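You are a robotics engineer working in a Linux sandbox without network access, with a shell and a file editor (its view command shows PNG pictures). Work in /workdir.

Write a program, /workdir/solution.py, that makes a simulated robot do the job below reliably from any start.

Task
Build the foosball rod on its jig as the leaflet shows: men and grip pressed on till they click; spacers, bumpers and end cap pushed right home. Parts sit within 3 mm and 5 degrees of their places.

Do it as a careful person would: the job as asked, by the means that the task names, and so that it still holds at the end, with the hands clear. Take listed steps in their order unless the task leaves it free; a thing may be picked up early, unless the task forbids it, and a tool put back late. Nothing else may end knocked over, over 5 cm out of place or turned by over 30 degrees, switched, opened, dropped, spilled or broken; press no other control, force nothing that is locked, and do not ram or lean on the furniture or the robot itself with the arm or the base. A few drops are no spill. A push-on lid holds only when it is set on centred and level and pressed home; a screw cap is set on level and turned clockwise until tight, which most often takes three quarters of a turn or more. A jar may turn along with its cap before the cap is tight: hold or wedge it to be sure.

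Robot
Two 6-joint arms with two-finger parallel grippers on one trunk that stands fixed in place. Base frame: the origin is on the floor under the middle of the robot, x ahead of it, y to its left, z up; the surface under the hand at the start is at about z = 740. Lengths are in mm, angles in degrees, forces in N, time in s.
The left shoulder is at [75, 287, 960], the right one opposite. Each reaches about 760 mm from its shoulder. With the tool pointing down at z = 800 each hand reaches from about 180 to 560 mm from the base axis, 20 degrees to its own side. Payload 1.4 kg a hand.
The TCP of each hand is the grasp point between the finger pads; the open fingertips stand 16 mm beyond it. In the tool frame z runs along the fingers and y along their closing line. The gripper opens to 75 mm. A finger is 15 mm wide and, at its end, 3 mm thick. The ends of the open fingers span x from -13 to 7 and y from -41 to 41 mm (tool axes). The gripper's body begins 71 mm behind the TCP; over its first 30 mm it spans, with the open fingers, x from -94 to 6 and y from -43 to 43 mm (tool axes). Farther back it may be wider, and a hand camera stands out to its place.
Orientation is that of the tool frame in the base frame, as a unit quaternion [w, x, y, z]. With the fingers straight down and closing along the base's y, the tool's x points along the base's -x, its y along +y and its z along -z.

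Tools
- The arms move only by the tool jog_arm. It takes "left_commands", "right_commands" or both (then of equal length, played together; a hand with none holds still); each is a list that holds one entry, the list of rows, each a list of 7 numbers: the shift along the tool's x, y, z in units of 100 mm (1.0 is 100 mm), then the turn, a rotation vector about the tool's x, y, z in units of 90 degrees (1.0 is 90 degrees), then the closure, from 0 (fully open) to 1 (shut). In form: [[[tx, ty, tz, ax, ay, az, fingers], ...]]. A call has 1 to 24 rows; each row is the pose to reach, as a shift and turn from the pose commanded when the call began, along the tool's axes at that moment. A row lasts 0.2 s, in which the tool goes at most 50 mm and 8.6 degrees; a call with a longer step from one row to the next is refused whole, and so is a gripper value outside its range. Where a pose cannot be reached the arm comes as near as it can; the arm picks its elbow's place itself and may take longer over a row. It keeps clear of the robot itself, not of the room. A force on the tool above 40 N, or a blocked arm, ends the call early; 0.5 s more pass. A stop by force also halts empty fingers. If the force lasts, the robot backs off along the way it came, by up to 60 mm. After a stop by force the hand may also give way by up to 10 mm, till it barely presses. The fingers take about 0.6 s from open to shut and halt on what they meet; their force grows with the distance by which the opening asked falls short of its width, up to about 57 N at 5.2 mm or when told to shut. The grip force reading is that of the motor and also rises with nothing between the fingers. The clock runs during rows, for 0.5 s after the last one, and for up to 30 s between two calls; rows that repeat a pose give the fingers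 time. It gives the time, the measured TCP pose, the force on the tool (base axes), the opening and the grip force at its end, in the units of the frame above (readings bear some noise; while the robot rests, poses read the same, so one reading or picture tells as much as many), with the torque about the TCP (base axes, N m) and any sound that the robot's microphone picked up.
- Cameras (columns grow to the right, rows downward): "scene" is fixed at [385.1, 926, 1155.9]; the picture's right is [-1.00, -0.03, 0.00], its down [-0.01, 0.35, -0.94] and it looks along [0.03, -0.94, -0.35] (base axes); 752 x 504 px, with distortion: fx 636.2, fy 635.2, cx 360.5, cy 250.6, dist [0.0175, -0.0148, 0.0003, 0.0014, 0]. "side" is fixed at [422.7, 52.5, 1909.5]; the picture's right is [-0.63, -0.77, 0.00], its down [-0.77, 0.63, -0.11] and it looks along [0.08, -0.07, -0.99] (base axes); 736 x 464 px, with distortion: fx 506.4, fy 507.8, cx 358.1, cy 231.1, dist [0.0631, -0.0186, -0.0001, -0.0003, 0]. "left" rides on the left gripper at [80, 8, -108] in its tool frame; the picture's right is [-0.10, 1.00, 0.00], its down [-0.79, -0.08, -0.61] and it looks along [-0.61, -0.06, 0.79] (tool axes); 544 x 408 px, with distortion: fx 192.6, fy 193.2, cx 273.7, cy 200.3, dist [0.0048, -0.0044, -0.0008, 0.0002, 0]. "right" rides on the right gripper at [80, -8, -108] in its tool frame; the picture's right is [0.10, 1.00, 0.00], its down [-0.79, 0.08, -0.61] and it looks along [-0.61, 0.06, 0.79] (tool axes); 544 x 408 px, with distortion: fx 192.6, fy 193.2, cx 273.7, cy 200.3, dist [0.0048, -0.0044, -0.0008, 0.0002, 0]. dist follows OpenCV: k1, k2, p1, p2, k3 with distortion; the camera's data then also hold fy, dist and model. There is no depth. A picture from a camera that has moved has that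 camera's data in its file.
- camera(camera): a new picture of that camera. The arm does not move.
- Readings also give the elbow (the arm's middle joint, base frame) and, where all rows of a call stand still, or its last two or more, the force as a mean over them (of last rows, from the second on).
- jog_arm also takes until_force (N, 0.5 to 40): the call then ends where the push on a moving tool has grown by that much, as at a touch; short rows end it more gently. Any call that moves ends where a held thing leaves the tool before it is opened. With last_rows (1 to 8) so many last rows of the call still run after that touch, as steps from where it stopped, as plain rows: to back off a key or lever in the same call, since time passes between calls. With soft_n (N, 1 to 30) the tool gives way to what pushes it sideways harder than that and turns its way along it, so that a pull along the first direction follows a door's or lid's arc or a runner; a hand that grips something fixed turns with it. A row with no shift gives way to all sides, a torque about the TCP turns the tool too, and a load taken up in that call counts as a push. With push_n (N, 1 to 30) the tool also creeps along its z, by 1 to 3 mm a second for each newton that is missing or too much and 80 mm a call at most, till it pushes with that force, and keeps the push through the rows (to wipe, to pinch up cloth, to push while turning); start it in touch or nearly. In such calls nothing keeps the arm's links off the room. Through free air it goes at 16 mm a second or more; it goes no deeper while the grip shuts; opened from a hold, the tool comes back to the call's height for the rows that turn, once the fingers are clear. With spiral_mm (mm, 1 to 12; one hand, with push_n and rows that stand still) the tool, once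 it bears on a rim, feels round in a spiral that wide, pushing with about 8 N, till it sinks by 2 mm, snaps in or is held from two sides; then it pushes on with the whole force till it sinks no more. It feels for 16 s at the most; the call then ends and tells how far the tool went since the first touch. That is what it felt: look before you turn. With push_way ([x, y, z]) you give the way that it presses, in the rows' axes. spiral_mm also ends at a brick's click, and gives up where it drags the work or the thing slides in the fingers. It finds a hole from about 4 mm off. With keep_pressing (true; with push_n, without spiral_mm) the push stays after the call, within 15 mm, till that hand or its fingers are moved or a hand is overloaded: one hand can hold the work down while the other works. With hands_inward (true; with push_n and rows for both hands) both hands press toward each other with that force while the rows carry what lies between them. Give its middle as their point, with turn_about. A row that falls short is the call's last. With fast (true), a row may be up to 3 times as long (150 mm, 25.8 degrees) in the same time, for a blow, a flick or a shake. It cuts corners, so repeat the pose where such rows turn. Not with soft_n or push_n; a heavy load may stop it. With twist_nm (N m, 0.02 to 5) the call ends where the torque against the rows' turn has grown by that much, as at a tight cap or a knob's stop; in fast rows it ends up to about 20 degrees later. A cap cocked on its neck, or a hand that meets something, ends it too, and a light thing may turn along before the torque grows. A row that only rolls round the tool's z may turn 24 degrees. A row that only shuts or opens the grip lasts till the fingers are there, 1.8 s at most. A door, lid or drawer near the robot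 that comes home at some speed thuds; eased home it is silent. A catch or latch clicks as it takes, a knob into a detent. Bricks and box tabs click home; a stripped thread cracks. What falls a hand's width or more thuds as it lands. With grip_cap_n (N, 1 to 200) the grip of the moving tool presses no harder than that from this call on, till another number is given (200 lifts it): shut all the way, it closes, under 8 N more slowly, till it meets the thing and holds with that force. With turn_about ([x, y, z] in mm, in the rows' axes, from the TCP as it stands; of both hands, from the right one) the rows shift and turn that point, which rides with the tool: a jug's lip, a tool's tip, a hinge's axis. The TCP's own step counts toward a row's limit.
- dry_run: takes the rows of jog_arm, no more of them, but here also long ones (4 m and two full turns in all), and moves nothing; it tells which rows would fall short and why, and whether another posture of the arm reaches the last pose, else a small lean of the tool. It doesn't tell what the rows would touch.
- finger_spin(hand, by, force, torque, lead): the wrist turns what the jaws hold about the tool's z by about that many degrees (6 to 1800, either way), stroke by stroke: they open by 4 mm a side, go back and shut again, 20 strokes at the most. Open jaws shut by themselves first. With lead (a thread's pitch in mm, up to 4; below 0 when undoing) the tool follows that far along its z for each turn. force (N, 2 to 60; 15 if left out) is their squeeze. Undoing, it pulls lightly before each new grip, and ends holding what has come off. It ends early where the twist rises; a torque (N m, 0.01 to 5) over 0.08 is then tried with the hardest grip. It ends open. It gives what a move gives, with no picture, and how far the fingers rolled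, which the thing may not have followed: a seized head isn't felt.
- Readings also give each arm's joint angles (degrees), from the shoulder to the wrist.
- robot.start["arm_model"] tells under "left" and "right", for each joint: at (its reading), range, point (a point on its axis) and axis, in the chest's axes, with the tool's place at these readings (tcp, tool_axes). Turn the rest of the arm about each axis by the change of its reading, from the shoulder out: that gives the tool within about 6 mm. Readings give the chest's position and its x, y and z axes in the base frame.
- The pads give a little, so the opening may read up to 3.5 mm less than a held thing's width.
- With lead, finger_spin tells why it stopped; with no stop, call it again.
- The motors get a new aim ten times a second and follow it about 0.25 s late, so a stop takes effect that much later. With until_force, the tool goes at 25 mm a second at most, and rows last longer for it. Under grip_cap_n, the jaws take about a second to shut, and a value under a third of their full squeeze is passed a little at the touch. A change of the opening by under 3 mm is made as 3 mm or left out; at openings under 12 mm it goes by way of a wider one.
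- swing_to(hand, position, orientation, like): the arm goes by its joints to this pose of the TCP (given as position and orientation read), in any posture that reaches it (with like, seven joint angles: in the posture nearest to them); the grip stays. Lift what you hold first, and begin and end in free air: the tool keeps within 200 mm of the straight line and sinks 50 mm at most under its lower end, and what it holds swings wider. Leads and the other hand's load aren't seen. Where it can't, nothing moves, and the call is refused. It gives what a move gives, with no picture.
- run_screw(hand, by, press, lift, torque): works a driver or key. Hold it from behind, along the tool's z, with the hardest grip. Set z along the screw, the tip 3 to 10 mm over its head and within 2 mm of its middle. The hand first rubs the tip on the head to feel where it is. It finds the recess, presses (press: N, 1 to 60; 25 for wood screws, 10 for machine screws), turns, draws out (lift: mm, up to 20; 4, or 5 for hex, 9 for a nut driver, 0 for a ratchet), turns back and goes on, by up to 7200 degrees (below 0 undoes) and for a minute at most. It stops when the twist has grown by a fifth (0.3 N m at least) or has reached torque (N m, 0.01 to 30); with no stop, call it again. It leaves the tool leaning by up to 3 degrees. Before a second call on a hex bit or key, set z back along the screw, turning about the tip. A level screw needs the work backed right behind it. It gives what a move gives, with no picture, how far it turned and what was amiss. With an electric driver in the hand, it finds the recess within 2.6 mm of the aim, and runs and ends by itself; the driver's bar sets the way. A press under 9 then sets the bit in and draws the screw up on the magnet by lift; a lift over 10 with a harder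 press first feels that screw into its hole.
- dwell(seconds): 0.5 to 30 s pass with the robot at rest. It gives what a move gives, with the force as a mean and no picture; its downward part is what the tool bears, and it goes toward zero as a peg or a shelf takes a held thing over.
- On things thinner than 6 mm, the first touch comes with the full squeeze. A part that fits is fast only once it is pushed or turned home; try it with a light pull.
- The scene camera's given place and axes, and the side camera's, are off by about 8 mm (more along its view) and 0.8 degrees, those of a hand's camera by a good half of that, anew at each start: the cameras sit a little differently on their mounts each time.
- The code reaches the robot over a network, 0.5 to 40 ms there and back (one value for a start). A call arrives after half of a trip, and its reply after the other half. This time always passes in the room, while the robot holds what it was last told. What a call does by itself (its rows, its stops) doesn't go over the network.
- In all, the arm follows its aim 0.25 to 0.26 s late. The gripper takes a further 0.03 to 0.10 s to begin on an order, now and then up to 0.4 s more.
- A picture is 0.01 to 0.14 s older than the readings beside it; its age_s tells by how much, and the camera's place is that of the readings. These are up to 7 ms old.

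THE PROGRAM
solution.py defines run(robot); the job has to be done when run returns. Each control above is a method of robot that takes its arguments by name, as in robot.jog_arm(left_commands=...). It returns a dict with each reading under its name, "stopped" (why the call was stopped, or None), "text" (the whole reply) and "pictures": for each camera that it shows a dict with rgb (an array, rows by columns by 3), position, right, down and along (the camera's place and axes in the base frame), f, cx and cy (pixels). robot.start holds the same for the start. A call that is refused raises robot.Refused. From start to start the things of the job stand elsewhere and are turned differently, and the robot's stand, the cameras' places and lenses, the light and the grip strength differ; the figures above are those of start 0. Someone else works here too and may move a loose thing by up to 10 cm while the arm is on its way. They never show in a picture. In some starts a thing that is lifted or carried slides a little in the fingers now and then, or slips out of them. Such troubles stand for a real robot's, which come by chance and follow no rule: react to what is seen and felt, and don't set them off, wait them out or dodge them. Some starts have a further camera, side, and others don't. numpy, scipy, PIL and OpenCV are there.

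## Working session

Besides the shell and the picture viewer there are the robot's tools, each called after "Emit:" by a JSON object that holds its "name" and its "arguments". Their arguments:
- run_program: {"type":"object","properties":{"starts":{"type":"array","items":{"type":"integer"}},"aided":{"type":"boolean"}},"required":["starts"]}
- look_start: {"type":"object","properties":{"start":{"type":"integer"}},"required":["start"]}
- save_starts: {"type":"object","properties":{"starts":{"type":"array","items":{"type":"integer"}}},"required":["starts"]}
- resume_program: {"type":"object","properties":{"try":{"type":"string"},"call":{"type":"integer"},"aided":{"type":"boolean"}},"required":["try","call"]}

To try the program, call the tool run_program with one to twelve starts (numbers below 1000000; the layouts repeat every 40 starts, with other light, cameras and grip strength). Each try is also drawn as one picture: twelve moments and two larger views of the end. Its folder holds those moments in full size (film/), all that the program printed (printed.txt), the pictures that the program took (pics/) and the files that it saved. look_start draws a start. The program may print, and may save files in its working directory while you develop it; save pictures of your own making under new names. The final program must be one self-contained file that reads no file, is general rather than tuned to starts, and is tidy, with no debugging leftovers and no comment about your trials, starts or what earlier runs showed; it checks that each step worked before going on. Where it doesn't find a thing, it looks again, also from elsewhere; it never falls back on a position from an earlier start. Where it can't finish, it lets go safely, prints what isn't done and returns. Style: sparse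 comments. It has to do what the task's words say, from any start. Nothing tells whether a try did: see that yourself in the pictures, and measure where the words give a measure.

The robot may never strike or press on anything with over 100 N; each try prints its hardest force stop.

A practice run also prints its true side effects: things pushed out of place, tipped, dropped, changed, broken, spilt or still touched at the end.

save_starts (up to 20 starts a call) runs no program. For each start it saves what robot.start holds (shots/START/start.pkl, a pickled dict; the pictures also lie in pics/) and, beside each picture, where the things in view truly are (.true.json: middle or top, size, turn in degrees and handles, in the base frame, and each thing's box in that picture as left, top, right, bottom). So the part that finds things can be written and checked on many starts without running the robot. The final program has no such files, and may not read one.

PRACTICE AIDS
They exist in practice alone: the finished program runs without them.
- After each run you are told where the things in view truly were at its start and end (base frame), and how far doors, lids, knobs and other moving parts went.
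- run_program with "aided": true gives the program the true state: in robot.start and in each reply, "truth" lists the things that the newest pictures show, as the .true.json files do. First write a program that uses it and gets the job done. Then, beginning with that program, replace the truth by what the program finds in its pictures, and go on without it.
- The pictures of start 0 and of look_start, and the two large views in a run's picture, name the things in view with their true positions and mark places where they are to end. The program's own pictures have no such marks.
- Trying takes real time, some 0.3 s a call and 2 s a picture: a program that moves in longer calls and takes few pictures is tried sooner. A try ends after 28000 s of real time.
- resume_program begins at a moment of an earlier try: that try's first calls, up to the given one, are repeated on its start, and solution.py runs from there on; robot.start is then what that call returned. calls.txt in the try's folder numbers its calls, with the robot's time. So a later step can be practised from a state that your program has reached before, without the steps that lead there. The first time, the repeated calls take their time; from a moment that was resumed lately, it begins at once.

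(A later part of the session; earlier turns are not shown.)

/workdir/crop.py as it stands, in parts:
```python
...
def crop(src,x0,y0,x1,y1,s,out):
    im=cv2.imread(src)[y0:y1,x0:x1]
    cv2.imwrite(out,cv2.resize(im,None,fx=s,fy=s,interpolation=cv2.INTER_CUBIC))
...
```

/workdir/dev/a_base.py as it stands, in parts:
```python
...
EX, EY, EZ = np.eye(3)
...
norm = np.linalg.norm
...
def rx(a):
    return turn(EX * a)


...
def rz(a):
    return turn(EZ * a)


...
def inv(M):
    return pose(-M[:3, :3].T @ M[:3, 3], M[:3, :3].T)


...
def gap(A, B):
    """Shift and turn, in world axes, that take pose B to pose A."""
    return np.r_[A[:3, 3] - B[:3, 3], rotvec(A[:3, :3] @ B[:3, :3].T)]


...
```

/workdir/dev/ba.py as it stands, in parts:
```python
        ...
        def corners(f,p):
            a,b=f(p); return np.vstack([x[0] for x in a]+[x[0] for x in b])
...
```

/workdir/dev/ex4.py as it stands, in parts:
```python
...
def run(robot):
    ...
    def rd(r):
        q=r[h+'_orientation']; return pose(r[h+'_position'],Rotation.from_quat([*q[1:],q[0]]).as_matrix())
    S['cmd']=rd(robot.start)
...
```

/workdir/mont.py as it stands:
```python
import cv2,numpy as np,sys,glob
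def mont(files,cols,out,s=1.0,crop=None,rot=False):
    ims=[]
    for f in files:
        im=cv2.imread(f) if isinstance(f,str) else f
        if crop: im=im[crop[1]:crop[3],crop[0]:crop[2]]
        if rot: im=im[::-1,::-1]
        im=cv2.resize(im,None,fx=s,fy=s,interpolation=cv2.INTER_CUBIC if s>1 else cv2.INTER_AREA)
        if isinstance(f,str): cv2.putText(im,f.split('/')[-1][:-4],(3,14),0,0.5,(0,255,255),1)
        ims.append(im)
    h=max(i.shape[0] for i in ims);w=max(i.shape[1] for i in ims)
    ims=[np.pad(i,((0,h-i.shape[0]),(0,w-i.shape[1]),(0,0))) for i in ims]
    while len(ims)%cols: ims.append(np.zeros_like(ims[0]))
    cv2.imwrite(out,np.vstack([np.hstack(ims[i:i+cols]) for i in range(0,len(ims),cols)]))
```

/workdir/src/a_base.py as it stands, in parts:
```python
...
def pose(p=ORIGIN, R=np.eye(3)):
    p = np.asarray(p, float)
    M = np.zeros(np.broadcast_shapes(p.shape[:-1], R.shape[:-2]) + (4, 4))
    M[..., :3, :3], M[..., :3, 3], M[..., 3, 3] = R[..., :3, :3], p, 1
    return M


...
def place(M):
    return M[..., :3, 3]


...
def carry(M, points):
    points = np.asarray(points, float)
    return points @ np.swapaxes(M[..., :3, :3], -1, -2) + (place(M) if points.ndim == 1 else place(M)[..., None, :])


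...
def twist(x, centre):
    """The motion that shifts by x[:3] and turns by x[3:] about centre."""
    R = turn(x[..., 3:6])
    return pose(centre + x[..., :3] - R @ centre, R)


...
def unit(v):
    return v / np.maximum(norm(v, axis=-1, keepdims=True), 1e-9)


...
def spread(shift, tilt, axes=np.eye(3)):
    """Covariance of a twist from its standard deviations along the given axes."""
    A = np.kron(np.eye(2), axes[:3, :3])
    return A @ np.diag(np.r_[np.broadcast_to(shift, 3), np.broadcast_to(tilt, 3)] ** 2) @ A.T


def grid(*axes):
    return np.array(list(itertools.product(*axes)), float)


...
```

```bash
cd /workdir/src && cat > b_vision.py <<'EOF'


# ---------------------------------------------------------------- shapes and their edges

TABLE, WOOD, RED, WHITE, BLACK, STEEL, FINGER = range(7)


def box(x0, x1, y0, y1, z0, z1):
    return grid((x0, x1), (y0, y1), (z0, z1))


def circle(r, z, n=24):
    a = np.arange(n) * 360 / n
    return np.c_[r * cos(a), r * sin(a), np.full(n, float(z))]


def cylinder(r, z0, z1, n=24):
    return np.r_[circle(r, z0, n), circle(r, z1, n)]


class Shape:
    """Convex parts as (corners, material) and flat marks as (corners, normal, material)."""

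    def __init__(self, parts, marks=(), step=1.5):
        corners, edges, self.planes = [], [], []
        count = 0
        for points, _ in parts:
            hull = ConvexHull(points)
            n = hull.equations[:, :3]
            self.planes.append(hull.equations[np.unique(np.round(hull.equations, 3) + 0.0, axis=0, return_index=True)[1]])
            for i, (simplex, others) in enumerate(zip(hull.simplices, hull.neighbors)):
                for k, j in enumerate(others):
                    if j > i and n[i] @ n[j] < 0.9995:
                        edges.append((*(np.delete(simplex, k) + count), *n[i], *n[j], -1))
            corners.append(points)
            count += len(points)
        for points, normal, material in marks:
            edges += [(count + i, count + (i + 1) % len(points), *normal, *normal, material) for i in range(len(points))]
            corners.append(points)
            count += len(points)
        self.parts, self.material = zip(*parts)
        self.corners = np.vstack(corners)
        self.middles = np.array([(p.min(0) + p.max(0)) / 2 for p in self.parts])
        self.radii = np.array([norm(p - c, axis=1).max() for p, c in zip(self.parts, self.middles)])
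        self.hull = self.corners[ConvexHull(self.corners).vertices]
        edges = np.array(edges)
        a, b = self.corners[edges[:, :2].T.astype(int)]
        pieces = np.ceil(norm(b - a, axis=1) / step).astype(int)
        which = np.repeat(np.arange(len(edges)), pieces)
        share = np.concatenate([(np.arange(k) + 0.5) / k for k in pieces])[:, None]
        self.points, self.tangents = a[which] + share * (b - a)[which], unit(b - a)[which]
        self.lengths = (norm(b - a, axis=1) / pieces)[which]
        self.n1, self.n2, self.mark = edges[which, 2:5], edges[which, 5:8], edges[which, 8].astype(int)
        self.smooth = ((self.n1 * self.n2).sum(1) > 0.86) & (self.mark < 0)
        self.lot = np.arange(len(which)) * 0.618034 % 1


def cast(bodies, eye, rays):
    """Distance, material and normal of the first hit of each unit ray on (shape, pose) bodies."""
    best, material, normal = np.full(len(rays), np.inf), np.zeros(len(rays), int), np.tile(EZ, (len(rays), 1))
    for shape, M in bodies:
        start, local = (eye - place(M)) @ M[:3, :3], rays @ M[:3, :3]
        to = shape.middles - start
        near = (to ** 2).sum(1) - np.maximum(local @ to.T, 0) ** 2 < shape.radii ** 2
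        for k in np.flatnonzero(near.any(0)):
            i, planes = np.flatnonzero(near[:, k]), shape.planes[k]
            slope = local[i] @ planes[:, :3].T + 1e-12
            t = -(planes[:, :3] @ start + planes[:, 3]) / slope
            entries = np.where(slope < 0, t, -np.inf)
            entry = entries.max(1)
            hit = (entry > 0) & (entry < np.where(slope > 0, t, np.inf).min(1)) & (entry < best[i])
            i = i[hit]
            best[i], material[i], normal[i] = entry[hit], shape.material[k], planes[entries[hit].argmax(1), :3] @ M[:3, :3].T
    return best, material, normal


class View:
    """A picture with its lens, the camera's pose, the bodies in its way and the channels in which edges are sought."""

    def __init__(self, picture):
        self.rgb = picture["rgb"]
        self.f = np.array([picture["f"], picture.get("fy", picture["f"])])
        self.c = np.array([picture["cx"], picture["cy"]])
        self.dist = np.asarray(picture.get("dist", np.zeros(5)), float)
        u, _, v = np.linalg.svd(np.array([picture["right"], picture["down"], picture["along"]]).T)
        self.pose = pose(picture["position"], u @ v)
        self.size = np.array(self.rgb.shape[1::-1])
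        self.hand = []
        r, g, b = np.moveaxis(cv2.GaussianBlur(self.rgb.astype(np.float32), (0, 0), 0.6), 2, 0)
        self.light = (r + g + b) / 3
        level = np.percentile(self.light, 70)
        self.bright = np.log(self.light + 0.6 * level)
        self.red = (r - 1.6 * g + 0.6 * b) / (r + 0.15 * level)
        self.warm = (r - b) / (self.light + 0.4 * level)
        self.blue = np.log(b + 0.6 * level)

    @property
    def eye(self):
        return place(self.pose)

    def project(self, points):
        p = (points - self.eye) @ self.pose[:3, :3]
        z = np.maximum(p[..., 2], 1e-3)
        x, y = np.clip(p[..., 0] / z, -2.5, 2.5), np.clip(p[..., 1] / z, -2.5, 2.5)
        k1, k2, p1, p2, k3 = self.dist
        s = np.minimum(x * x + y * y, 1.1 * ((self.size / self.f / 2) ** 2).sum())
        radial = 1 + s * (k1 + s * (k2 + s * k3))
        return np.stack([x * radial + 2 * p1 * x * y + p2 * (s + 2 * x * x),
                         y * radial + 2 * p2 * x * y + p1 * (s + 2 * y * y)], -1) * self.f + self.c

    def rays(self, pixels):
        K = np.array([[self.f[0], 0, self.c[0]], [0, self.f[1], self.c[1]], [0, 0, 1]])
        xy = cv2.undistortPoints(np.asarray(pixels, float).reshape(-1, 1, 2), K, self.dist)[:, 0]
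        return unit(np.c_[xy, np.ones(len(xy))]) @ self.pose[:3, :3].T

    def on_plane(self, pixels, z):
        d = self.rays(pixels)
        return self.eye + d * ((z - self.eye[2]) / np.minimum(d[:, 2], -1e-3))[:, None]

    def inside(self, pixels, margin=2):
        return ((pixels > margin) & (pixels < self.size - 1 - margin)).all(-1)

    def sample(self, channel, pixels):
        flat = pixels.astype(np.float32).reshape(len(pixels), -1, 2)
        return cv2.remap(channel, flat, None, cv2.INTER_LINEAR, borderMode=cv2.BORDER_REPLICATE).reshape(pixels.shape[:-1])

    def outline(self, bodies):
        """The pixels that the bodies cover."""
        mask = np.zeros(self.rgb.shape[:2], np.uint8)
        for shape, M in bodies:
            for part in shape.parts:
                points = carry(M, part)
                if ((points - self.eye) @ self.pose[:3, 2]).min() > 1:
                    cv2.fillConvexPoly(mask, cv2.convexHull(np.round(self.project(points) * 8).astype(np.int32)), 1, shift=3)
        return mask


class Edges:
    """The visible edge points of some bodies, with the material on either side of each."""

    def __init__(self, view, bodies, others=(), spacing=2.5, most=900):
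        eye, found = view.eye, []
        for shape, M in bodies:
            to_eye = carry(inv(M), eye) - shape.points
            a, b = (shape.n1 * to_eye).sum(1) > 0, (shape.n2 * to_eye).sum(1) > 0
            i = np.flatnonzero(np.where(shape.smooth, a != b, a | b))
            p = carry(M, shape.points[i])
            uv = view.project(p)
            along = view.project(p + 0.2 * shape.tangents[i] @ M[:3, :3].T) - uv
            size = norm(along, axis=1) * 5 * shape.lengths[i]
            keep = view.inside(uv) & ((p - eye) @ view.pose[:3, 2] > 15)
            found.append(np.c_[p, uv, unit(along), shape.lot[i] / (size + 1e-9), shape.mark[i]][keep])
        found = np.vstack(found)
        found = found[found[:, 7] < 1 / spacing]
        found = found[np.argsort(found[:, 7])[:most * 4]]
        everything = [*bodies, *others, *view.hand]
        depth = norm(found[:, :3] - eye, axis=1)
        found = found[cast(everything, eye, unit(found[:, :3] - eye))[0] > depth - 0.35][:int(most * 1.5)]
        uv, across, mark = found[:, 3:5], found[:, [6, 5]] * [1, -1], found[:, 8].astype(int)
        sides, keep = np.zeros((len(found), 2), int), np.zeros(len(found), bool)
        if len(found):
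            (t0, m0, n0), (t1, m1, n1) = (cast(everything, eye, view.rays(uv + s * across)) for s in (-0.8, 0.8))
            jump = np.abs(np.minimum(t0, 1e4) - np.minimum(t1, 1e4)) > 0.06 * norm(found[:, :3] - eye, axis=1)
            # Marks run anticlockwise round their normal, which tells the side they lie on.
            sides = np.c_[m0, np.where(mark >= 0, mark, m1)]
            keep = (m0 != m1) | ((n0 * n1).sum(1) < 0.85) | jump | (mark >= 0)
            keep &= ~np.isin(sides, (BLACK, FINGER)).all(1)
        keep &= np.cumsum(keep) <= most
        self.view, self.points, self.uv, self.across, self.sides = view, found[keep, :3], uv[keep], across[keep], sides[keep]

    def slopes(self, centre):
        """Pixels that each point moves across its edge per unit of twist about centre."""
        view = self.view
        p = carry(inv(view.pose), self.points)
        n = self.across * view.f
        g = np.c_[n, -(n * p[:, :2]).sum(1) / p[:, 2]] / p[:, 2:] @ view.pose[:3, :3].T
        return np.c_[g, np.radians(np.cross(self.points - centre, g))]

    def strengths(self, offsets):
        """How much like its edge the picture is at each of the half-pixel offsets across it."""
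        view = self.view
        t = np.r_[offsets[0] - 0.5, offsets, offsets[-1] + 0.5]
        pixels = self.uv[:, None] + t[:, None] * self.across[:, None]
        along = self.across[:, None, ::-1] * [1, -1]

        def rise(channel, rows):
            v = sum(view.sample(channel, pixels[rows] + k * along[rows]) for k in (-1, 0, 1)) / 3
            return v[:, 2:] - v[:, :-2]

        out = np.zeros((len(pixels), len(offsets)), np.float32)
        open_rows = np.ones(len(pixels), bool)
        for materials, channel, sign, scale in (((BLACK, FINGER), view.bright, -1, 0.07), ((WHITE,), view.blue, 1, 0.1),
                                                ((RED,), view.red, 1, 0.05), ((STEEL,), view.warm, -1, 0.06)):
            side = np.isin(self.sides, materials).astype(int) @ [-1, 1]
            rows = open_rows & (side != 0)
            if rows.any():
                out[rows] = np.maximum(rise(channel, rows) * sign * side[rows, None], 0) / scale
            open_rows &= ~rows
        if open_rows.any():
            out[open_rows] = np.abs(rise(view.bright, open_rows)) / 0.035
        return out * view.inside(pixels[:, 1:-1], 0)


def peaks(edges, reach=4):
    """Offsets and weights of the edge-like peaks across each point, of no weight where there is none."""
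    t = np.arange(-reach - 0.5, reach + 1, 0.5)
    s = np.vstack([e.strengths(t) for e in edges])
    a, b, c = s[:, :-2], s[:, 1:-1], s[:, 2:]
    top = (b > a) & (b >= c) & (b > 0.2)
    return t[1:-1] + 0.25 * (a - c) / np.minimum(a - 2 * b + c, -1e-6) * top, top * b ** 2 / (1 + b ** 1.5)


def search(edges, J, cov, rng):
    """The twist within the prior that lays most edge points on edges, by narrowing random trials."""
    some = rng.permutation(len(J))[:400]
    root = np.linalg.cholesky(cov + 1e-8 * np.eye(6))
    J = (J[some] @ root).astype(np.float32)
    wide = np.percentile(norm(J, axis=1), 80)
    if wide < 0.7:
        return np.zeros(6)
    reach = min(np.ceil(3 * wide) + 2, 70)
    t = np.arange(-reach, reach + 0.5, 0.5)
    s = np.vstack([e.strengths(t) for e in edges])[some] ** 2
    s = s / (1 + s)
    s = s - ndimage.uniform_filter1d(s, 31, axis=1, mode="nearest") * 0.7
    rows = np.arange(len(s)) * len(t)
    trials, scale = rng.standard_normal((4000, 6)) * 1.2, 1.0
    for _ in range(9):
        scale *= 0.6
        blur = max(1.0, wide * scale * 0.6)
        smooth = ndimage.gaussian_filter1d(s, blur, axis=1, mode="constant").ravel() * blur ** 0.5
        at = np.clip((trials.astype(np.float32) @ J.T - t[0]) * 2 + 0.5, 0, len(t) - 1).astype(np.int32)
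        best = trials[np.argsort(0.4 * (trials ** 2).sum(1) - smooth[at + rows].sum(1))[:40]]
        if wide * scale < 0.3:
            break
        a, b, c = best[rng.integers(40, size=(3, 1200))]
        trials = np.r_[best, a + (b - c) * 0.5 + rng.standard_normal((1200, 6)) * scale * 0.3]
    return root @ best[0]


class Fit:
    """Moves bodies as one, within a prior on their twist about centre, till their edges match the views."""

    def __init__(self, views, bodies, centre, cov, others=(), riders=(), most=900, seek=True):
        rng = np.random.default_rng(0)
        prior = np.linalg.inv(cov + 1e-8 * np.eye(6))
        x, info, left = np.zeros(6), prior, cov
        for stage in range(0 if seek else 2, 4):
            M = twist(x, centre)
            edges = [Edges(view, [(s, M @ P) for s, P in bodies], [*others, *((s, M @ P) for s, P in riders)], most=most)
                     for view in views]
            J = np.vstack([e.slopes(centre + x[:3]) for e in edges])
            self.count, self.score = len(J), 0.0
            if self.count < 12:
                break
            if stage < 2:
                x = x + search(edges, J, left, rng)
                left = np.linalg.inv(prior + J.T @ J / len(J) / 2.5 ** 2)
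                continue
            offsets, weights = peaks(edges)
            d = np.zeros(6)
            for sigma in (1.5, 1.2, 0.9, 0.7) if stage == 2 else (0.8, 0.6, 0.6):
                w = weights * np.exp(-0.5 * ((offsets - (J @ d)[:, None]) / sigma) ** 2)
                aim, w = (w * offsets).sum(1) / (w.sum(1) + 1e-9), w.sum(1) / (w.sum(1) + 0.35)
                # Neighbouring points err together, so many of them count for few.
                k = w / (0.8 ** 2 + 0.002 * len(w))
                info = prior + J.T @ (J * k[:, None])
                d = np.linalg.solve(info, J.T @ (k * aim) - prior @ x)
            x, self.score = x + d, w.mean()
        self.x, self.move, self.cov = x, twist(x, centre), np.linalg.inv(info)
        self.surprise = float(np.sqrt(x @ prior @ x))
EOF
cat > c_shapes.py <<'EOF'


# ---------------------------------------------------------------- the things, in the jig's frame
# Its origin is on the table under the middle nest; x points to the men's heads and y along the rod.

NESTS = np.arange(-240.0, 241, 120)
AXIS = 47.1
ROD_END = 465.0
ROD_REST = pose([84, 0, 30])
CRADLES = {"spacer": (-185, 365, 28.6), "bumper": (-185, 420, 29), "cap": (-121, 395, 28.2), "grip": (-121, 395, 30.6)}


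def jig_shape():
    parts = [box(-85.1, 49.1, -279.8, 279.8, 0, 11.1), box(74.3, 93.7, -288, 288, 0, 4)]
    screws = [(x, y, 11.4) for x in (-70.4, 34.4) for y in (-180, 180)]
    for y in NESTS:
        nest = [box(-21.2, 19.1, -14.9, 14.9, 11, 33.1), box(-72, -60.3, -10.9, 10.9, 11, 40.2),
                box(-24.1, -21.2, -19, 19, 11, 36.5), box(19.1, 21.9, -19, 19, 11, 36.5)]
        nest += [box(*x, s * 16.2, s * 19, 11, 36.5) for x in ((-21.2, -12.7), (12.1, 19.1)) for s in (-1, 1)]
        parts += [p + [0, y, 0] for p in nest]
    for s in (-1, 1):
        parts.append(box(-197.3, -110.6, s * 350.3, s * 439.8, 0, 3.3))
        screws += [(-155.4, s * y, 3.6) for y in (365, 425)]
        for t in (-1, 1):
            parts += [box(84 + t * 7.7, 84 + t * 19.4, s * 288, s * 312, 0, 30.4),
                      box(-185 + t * 8, -185 + t * 10.5, s * 356.5, s * 373.5, 3.3, 17.6),
                      box(-185 + t * 8, -185 + t * 10.5, s * 406.3, s * 433.7, 3.3, 17.6),
                      box(-121 + t * 7, -121 + t * 9.5, 379, 411, 3.3, 17.6) if s > 0 else
                      box(-121 + t * 7.5, -121 + t * 10, -438.5, -351, 3.3, 16.3)]
    return Shape([(p, WOOD) for p in parts], [(circle(3.3, 0, 12) + at, EZ, STEEL) for at in screws])


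def rod_shape():
    parts = [(carry(rx(-90), cylinder(7.95, y, y + 155)), STEEL) for y in np.arange(-ROD_END, ROD_END, 155)]
    pin = np.r_[cylinder(2, -10.5, 10.5, 12), cylinder(0.8, -12.5, 12.5, 12)]
    return Shape(parts + [(pin + [0, y, 0], BLACK) for y in NESTS])


def shell_shape(striped):
    """Half a man, lying as it is fitted, with its origin where the rod's axis will pass."""
    arc = [(8.27 * cos(a), -8.27 * sin(a)) for a in (0, 30, 60, 90)]
    sections = []
    for s, end in ((-1, -20.05), (1, 18.2)):
        sections.append([(end, 0), (s * 8.27, 0), (s * 8.27, -14), (end, -14)])
        sections += [[(s * x0, z0), (s * x1, z1), (s * x1, -14), (s * x0, -14)] for (x0, z0), (x1, z1) in zip(arc, arc[1:])]
    parts = [np.array([(x, y, z) for x, z in section for y in (-15.07, 15.07)]) for section in sections]
    head = np.vstack([circle(cos(e), -sin(e), 20) for e in (0, 22, 45, 67)] + [-EZ])
    parts += [np.r_[grid([-20.05], (-11.8, 11.8), (-8.8, 0)), grid([-55.6], (-7.4, 7.4), (-5.5, 0))],
              box(-75.8, -55.6, -10.8, 10.8, -6.3, 0), box(18.2, 24, -5.1, 5.1, -4.6, 0), head * [10.7, 10.7, 8.5] + [29.9, 0, 0]]
    marks = [(circle(2.5, -8, 12), EZ, BLACK), (circle(2.5, -14, 12)[::-1], -EZ, BLACK)]
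    if striped:
        marks += [(grid(x, (-13.9, 13.9), [-14])[[0, 1, 3, 2]], -EZ, WHITE) for x in ((-15.2, -7.6), (6.75, 14.4))]
    M = rx(180 * striped)
    return Shape([(carry(M, p), RED) for p in parts], [(carry(M, p), carry(M, n), m) for p, n, m in marks])


def tube_shape(radius, half, material, bore=0):
    """A ring or sleeve about its z axis."""
    if bore:
        outer, inner = (cylinder(r, -half, half).reshape(2, 24, 3) for r in (radius, bore))
        parts = [np.r_[outer[:, np.arange(k, k + 3) % 24].reshape(-1, 3), inner[:, [k, (k + 2) % 24]].reshape(-1, 3)]
                 for k in range(0, 24, 2)]
    else:
        parts = [cylinder(radius, -half, half, 32)]
    shape = Shape([(p, material) for p in parts])
    shape.radius, shape.half, shape.bore = radius, half, bore
    return shape


JIG, ROD = jig_shape(), rod_shape()
SHAPES = {"plain": shell_shape(False), "striped": shell_shape(True), "spacer": tube_shape(13.5, 5, WHITE, 8.5),
          "bumper": tube_shape(13.4, 10, BLACK, 8.3), "cap": tube_shape(12.3, 13, BLACK), "grip": tube_shape(16.1, 57, BLACK)}

# Sections of a finger in the tool's frame: z, x of its back edge, thickness.
SECTIONS = np.array([[16, -6.2, 1.7], [-13, -27.2, 7], [-48, -48, 21.6]])


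def finger_shape(s):
    cuts = [np.array([(7, 0.2, z), (x, 0.2, z), (7, t, z), (x, t if z > 0 else t / 2, z)]) * [1, s, 1] for z, x, t in SECTIONS]
    return Shape([(np.r_[a, b], FINGER) for a, b in zip(cuts, cuts[1:])])


FINGERS = {s: finger_shape(s) for s in (-1, 1)}
SLIDER = Shape([(box(-70, 7, -14, 14, -75, -48), FINGER)])
PALM = Shape([(box(-94, 7, -43, 43, -101, -65), FINGER)])


def hand_bodies(M, width):
    """The two fingers, then the rest of the gripper."""
    return ([(FINGERS[s], M @ pose([0, s * width / 2, 0])) for s in (-1, 1)]
            + [(SLIDER, M @ pose([0, s * (width / 2 + 13.5), 0])) for s in (-1, 1)] + [(PALM, M)])
EOF
cat > ../dev/env2.py <<'EOF'
import glob as _g
for _f in sorted(_g.glob('/workdir/src/[a-y]_*.py')):
    exec(compile(open(_f).read(),_f,'exec'))
import pickle,json,glob,time,sys,os
sys.path.insert(0,'/workdir')
from mont import mont
np.set_printoptions(precision=2,suppress=True,linewidth=170)
def overlay(view,bodies,others=(),s=2,crop=None,most=4000,spacing=1.5,gain=1):
    im=cv2.resize(np.ascontiguousarray(np.clip(view.rgb[...,::-1]*float(gain),0,255).astype(np.uint8)),None,fx=s,fy=s,interpolation=cv2.INTER_CUBIC)
    if bodies:
        e=Edges(view,bodies,others,spacing=spacing,most=most)
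        for (u,v),sd in zip(e.uv,e.sides):
            x,y=int(round((u+.5)*s-.5)),int(round((v+.5)*s-.5))
            im[y:y+1+(s>2.5),x:x+1+(s>2.5)]=(255,255,0) if sd.max()<=1 else (0,255,0)
    if crop: im=im[int(crop[1]*s):int(crop[3]*s),int(crop[0]*s):int(crop[2]*s)]
    return im
def truth(start):
    out={}
    for f in glob.glob(f'/workdir/shots/{start%40}/pics/*.true.json'):
        for t in json.load(open(f))['things']: out[(t['name'],tuple(t['centre']))]=t
    return list(out.values())
def jig_truth(start):
    rod=[t for t in truth(start) if 'spare' in t['name']][0]['centre']
    return np.array([rod[0]-84,rod[1],740])
def shot(n): return pickle.load(open(f'/workdir/shots/{n}/start.pkl','rb'))
EOF
cd ../dev && cat > u1.py <<'EOF'
exec(open('/workdir/dev/env2.py').read())
def find_jig(view):
    """Poses of the jig in the base frame that suit the view, best first."""
    bodies=[(JIG,np.eye(4)),(ROD,ROD_REST)]
    gx,gy=(cv2.Sobel(view.bright,cv2.CV_32F,*d,ksize=3)/8 for d in ((1,0),(0,1)))
    g=gx*gx+gy*gy; k=1/(g+0.02**2)
    C=[cv2.GaussianBlur(c*k,(0,0),1.3) for c in (gx*gx-gy*gy,2*gx*gy)]
    found=[]
    for x0,y0 in grid((480,600,720),(-130,20,170)):
        M=pose([x0,y0,740])
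        e=Edges(view,[(s,M@P) for s,P in bodies],most=400)
        if len(e.uv)<100: continue
        pts=e.points-place(M)
        u,v=e.across.T; 
        trials=grid(np.arange(-60,61,5),np.arange(-75,76,7.5),(-3,-1.5,0,1.5,3))
        Ms=pose(place(M)+trials*[1,1,0],rz(trials[:,2]))
        uv=view.project(carry(Ms,pts))
        sc=((view.sample(C[0],uv)*(u*u-v*v)+view.sample(C[1],uv)*2*u*v)*view.inside(uv)).mean(1)
        i=sc.argmax(); found.append((sc[i],Ms[i]))
    found.sort(key=lambda f:-f[0])
    out=[]
    for sc,M in found[:3]:
        f=Fit([view],[(s,M@P) for s,P in bodies],place(M),spread((8,8,4),(.5,.5,1)),most=500)
        out.append((f.score,sc,f.move@M))
    return sorted(out,key=lambda f:-f[0])
for n in range(40):
    t=time.time(); v=View(shot(n)['pictures']['scene']); o=find_jig(v)
    print(n,'%.1fs'%(time.time()-t),*['| %.2f %.2f %s'%(a,b,gap(M,pose(jig_truth(n)))[[0,1,2,5]].round(0)) for a,b,M in o])
EOF
python3 u1.py
```

```text
0 1.7s | 0.57 0.37 [  2. -20.   4.  -0.] | 0.57 0.36 [  2. -20.   4.  -0.] | 0.36 0.20 [  3. 101.   5.  -0.]
1 1.6s | 0.59 0.17 [ -4.   0. -11.  -0.] | 0.59 0.25 [ -5.   2. -11.  -0.] | 0.59 0.23 [ -5.   2. -11.  -0.]
2 1.5s | 0.61 0.37 [13. -7. -4.  0.] | 0.61 0.28 [13. -6. -4.  0.] | 0.31 0.20 [ 10. 240.  -0.   0.]
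3 1.5s | 0.54 0.29 [-11.  11.  -4.  -0.] | 0.40 0.19 [ -16. -101.   -3.   -0.] | 0.34 0.21 [-12. 133.  -3.  -0.]
4 1.5s | 0.59 0.35 [ 3. -2.  6. -0.] | 0.58 0.28 [ 5.  2.  3. -0.] | 0.31 0.19 [54. 10.  2.  0.]
5 1.5s | 0.44 0.23 [ -9.   3. -12.   0.] | 0.31 0.16 [-16. 109.  -8.  -0.] | 0.29 0.18 [ -12. -123.   -8.   -0.]
6 1.5s | 0.68 0.19 [ 1. -5. 18. -0.] | 0.67 0.26 [ 1. -5. 18. -0.] | 0.67 0.26 [ 1. -5. 18. -0.]
7 1.5s | 0.48 0.24 [ 3. 11. -1.  0.] | 0.48 0.20 [ 4. 10. -1.  0.] | 0.30 0.17 [ 55. 150.  -0.   1.]
8 1.5s | 0.49 0.23 [ -7.  -7. -13.  -0.] | 0.49 0.20 [ -7.  -7. -13.  -0.] | 0.49 0.27 [ -7.  -7. -13.  -0.]
9 1.6s | 0.50 0.30 [-2. -8. -2. -0.] | 0.50 0.20 [-2. -8. -3. -0.] | 0.34 0.21 [-2. 23. -3. -2.]
10 1.5s | 0.57 0.32 [11. 15.  0. -1.] | 0.57 0.29 [11. 15.  0. -1.] | 0.57 0.24 [11. 15.  0. -1.]
11 1.4s | 0.53 0.28 [-6. 12.  1.  0.] | 0.53 0.26 [-6. 12.  1.  0.] | 0.36 0.21 [  -7. -109.    1.    0.]
12 1.5s | 0.61 0.34 [ 5. -9.  3.  0.] | 0.61 0.23 [ 5. -9.  3.  0.] | 0.37 0.24 [  6. 108.   1.   0.]
13 1.6s | 0.36 0.24 [30. 62.  3. -1.] | 0.36 0.21 [  7. -99.  10.   1.] | 0.34 0.23 [ 38. 183.   2.  -2.]
14 1.5s | 0.59 0.22 [ 1.  0. -2. -0.] | 0.59 0.24 [ 1.  1. -1. -0.] | 0.59 0.35 [ 1.  1. -1. -0.]
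15 1.4s | 0.53 0.32 [-0.  7.  5. -1.] | 0.53 0.25 [ 0.  6.  4. -1.] | 0.31 0.21 [  1. 126.   4.  -1.]
16 1.3s | 0.58 0.34 [-17.   8.  -4.  -0.] | 0.42 0.22 [ -19. -109.   -3.    0.] | 0.36 0.24 [-18. 127.  -3.  -0.]
17 1.3s | 0.59 0.20 [-7. 17.  9.  0.] | 0.58 0.28 [-4.  9.  7.  0.] | 0.58 0.22 [-3.  7.  6.  0.]
18 1.5s | 0.52 0.25 [ 9. 11. 15. -0.] | 0.52 0.24 [ 9. 11. 15. -0.] | 0.52 0.19 [ 9. 11. 15. -0.]
19 1.5s | 0.52 0.24 [29.  1. 12. -1.] | 0.35 0.20 [ 46. 144.   5.  -1.] | 0.34 0.19 [  32. -112.    7.   -1.]
20 1.5s | 0.57 0.31 [15. 10. -2.  1.] | 0.57 0.28 [14. 11. -2.  1.] | 0.41 0.19 [  19. -118.   -6.    1.]
21 1.5s | 0.56 0.23 [  9. -17.  13.  -1.] | 0.54 0.29 [ 17. -32.   8.  -1.] | 0.37 0.18 [ 58. -19.  -7.   3.]
22 1.5s | 0.64 0.40 [-4. 23.  5.  0.] | 0.49 0.30 [  -1. -103.    3.   -0.] | 0.42 0.23 [  -0. -224.    3.    0.]
23 1.5s | 0.60 0.32 [11.  9. -7.  0.] | 0.43 0.24 [  10. -102.   -5.    1.] | 0.40 0.25 [  9. 131.  -4.   0.]
24 1.5s | 0.51 0.26 [-17.   4.  11.  -0.] | 0.51 0.26 [-17.   4.  11.  -0.] | 0.31 0.22 [  -6. -165.    3.   -1.]
25 1.6s | 0.52 0.25 [ 5. -6.  4. -0.] | 0.36 0.16 [  8. 121.   3.  -0.] | 0.33 0.21 [  6. -90.   1.  -1.]
26 1.6s | 0.54 0.27 [23. 10.  6. -1.] | 0.53 0.31 [23.  9.  6. -1.] | 0.32 0.21 [  23. -225.    3.   -0.]
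27 1.6s | 0.61 0.43 [12. 15.  1.  1.] | 0.46 0.29 [  13. -107.    1.    0.] | 0.42 0.31 [ 11. 134.  -0.   1.]
28 1.6s | 0.58 0.30 [-4. -9. -6.  1.] | 0.58 0.21 [-4. -7. -5.  1.] | 0.31 0.18 [ -7. 231.  -6.   1.]
29 1.6s | 0.58 0.26 [-0. -5.  1.  0.] | 0.58 0.35 [-1. -4.  1.  0.] | 0.58 0.25 [ 2. -9. -1.  0.]
30 1.6s | 0.56 0.26 [ -1.  14. -10.   0.] | 0.56 0.26 [  0.  13. -11.   0.] | 0.56 0.26 [ -1.  15. -10.   0.]
31 1.6s | 0.49 0.24 [11. 12. 16. -1.] | 0.49 0.25 [11. 11. 16. -1.] | 0.30 0.18 [ 34. 183.  -0.  -1.]
32 1.6s | 0.50 0.23 [-9. -2.  6.  0.] | 0.50 0.20 [-8. -1.  6.  0.] | 0.50 0.19 [-9. -2.  6.  0.]
33 1.7s | 0.60 0.34 [-6. -4. -1. -0.] | 0.59 0.25 [-7. -3. -1. -0.] | 0.31 0.18 [ -5. 233.  -2.  -0.]
34 1.6s | 0.54 0.25 [ -6.  -9. -14.  -1.] | 0.54 0.21 [ -6.  -9. -14.  -1.] | 0.33 0.25 [ -8. 124.  -7.  -0.]
35 1.7s | 0.62 0.31 [-9. -2. 19. -0.] | 0.44 0.29 [  -2. -137.   14.   -1.] | 0.39 0.26 [ -3. 109.  12.  -0.]
36 1.6s | 0.46 0.27 [-0. -1. -7.  0.] | 0.33 0.17 [ -4. 111.  -4.  -0.] | 0.24 0.15 [-11. 239.  -0.   1.]
37 1.6s | 0.57 0.33 [-1.  0. -2.  0.] | 0.41 0.24 [  -3. -117.   -1.    0.] | 0.38 0.26 [ -3. 121.  -2.   0.]
38 1.5s | 0.54 0.28 [-6.  2. -6.  1.] | 0.54 0.21 [-6.  1. -5.  1.] | 0.33 0.16 [ -8. 158.  -7.   1.]
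39 1.5s | 0.53 0.28 [ 9. -5. 12.  0.] | 0.37 0.23 [  13. -135.    9.   -0.] | 0.35 0.22 [ 14. 106.   6.  -0.]
```

View /workdir/shots/13/pics/000_scene.png

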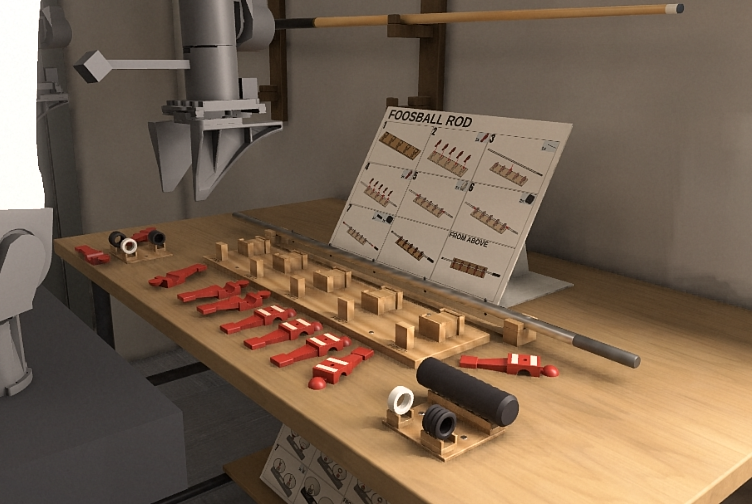

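```bash
cd /workdir; python3 - <<'EOF'
from mont import mont
import glob
f=sorted(glob.glob('runs/005_start28/pics/0*_left.png'))
print(len(f))
mont(f[:12],3,'v/a.png',0.9)
EOF
```

```text
8
```

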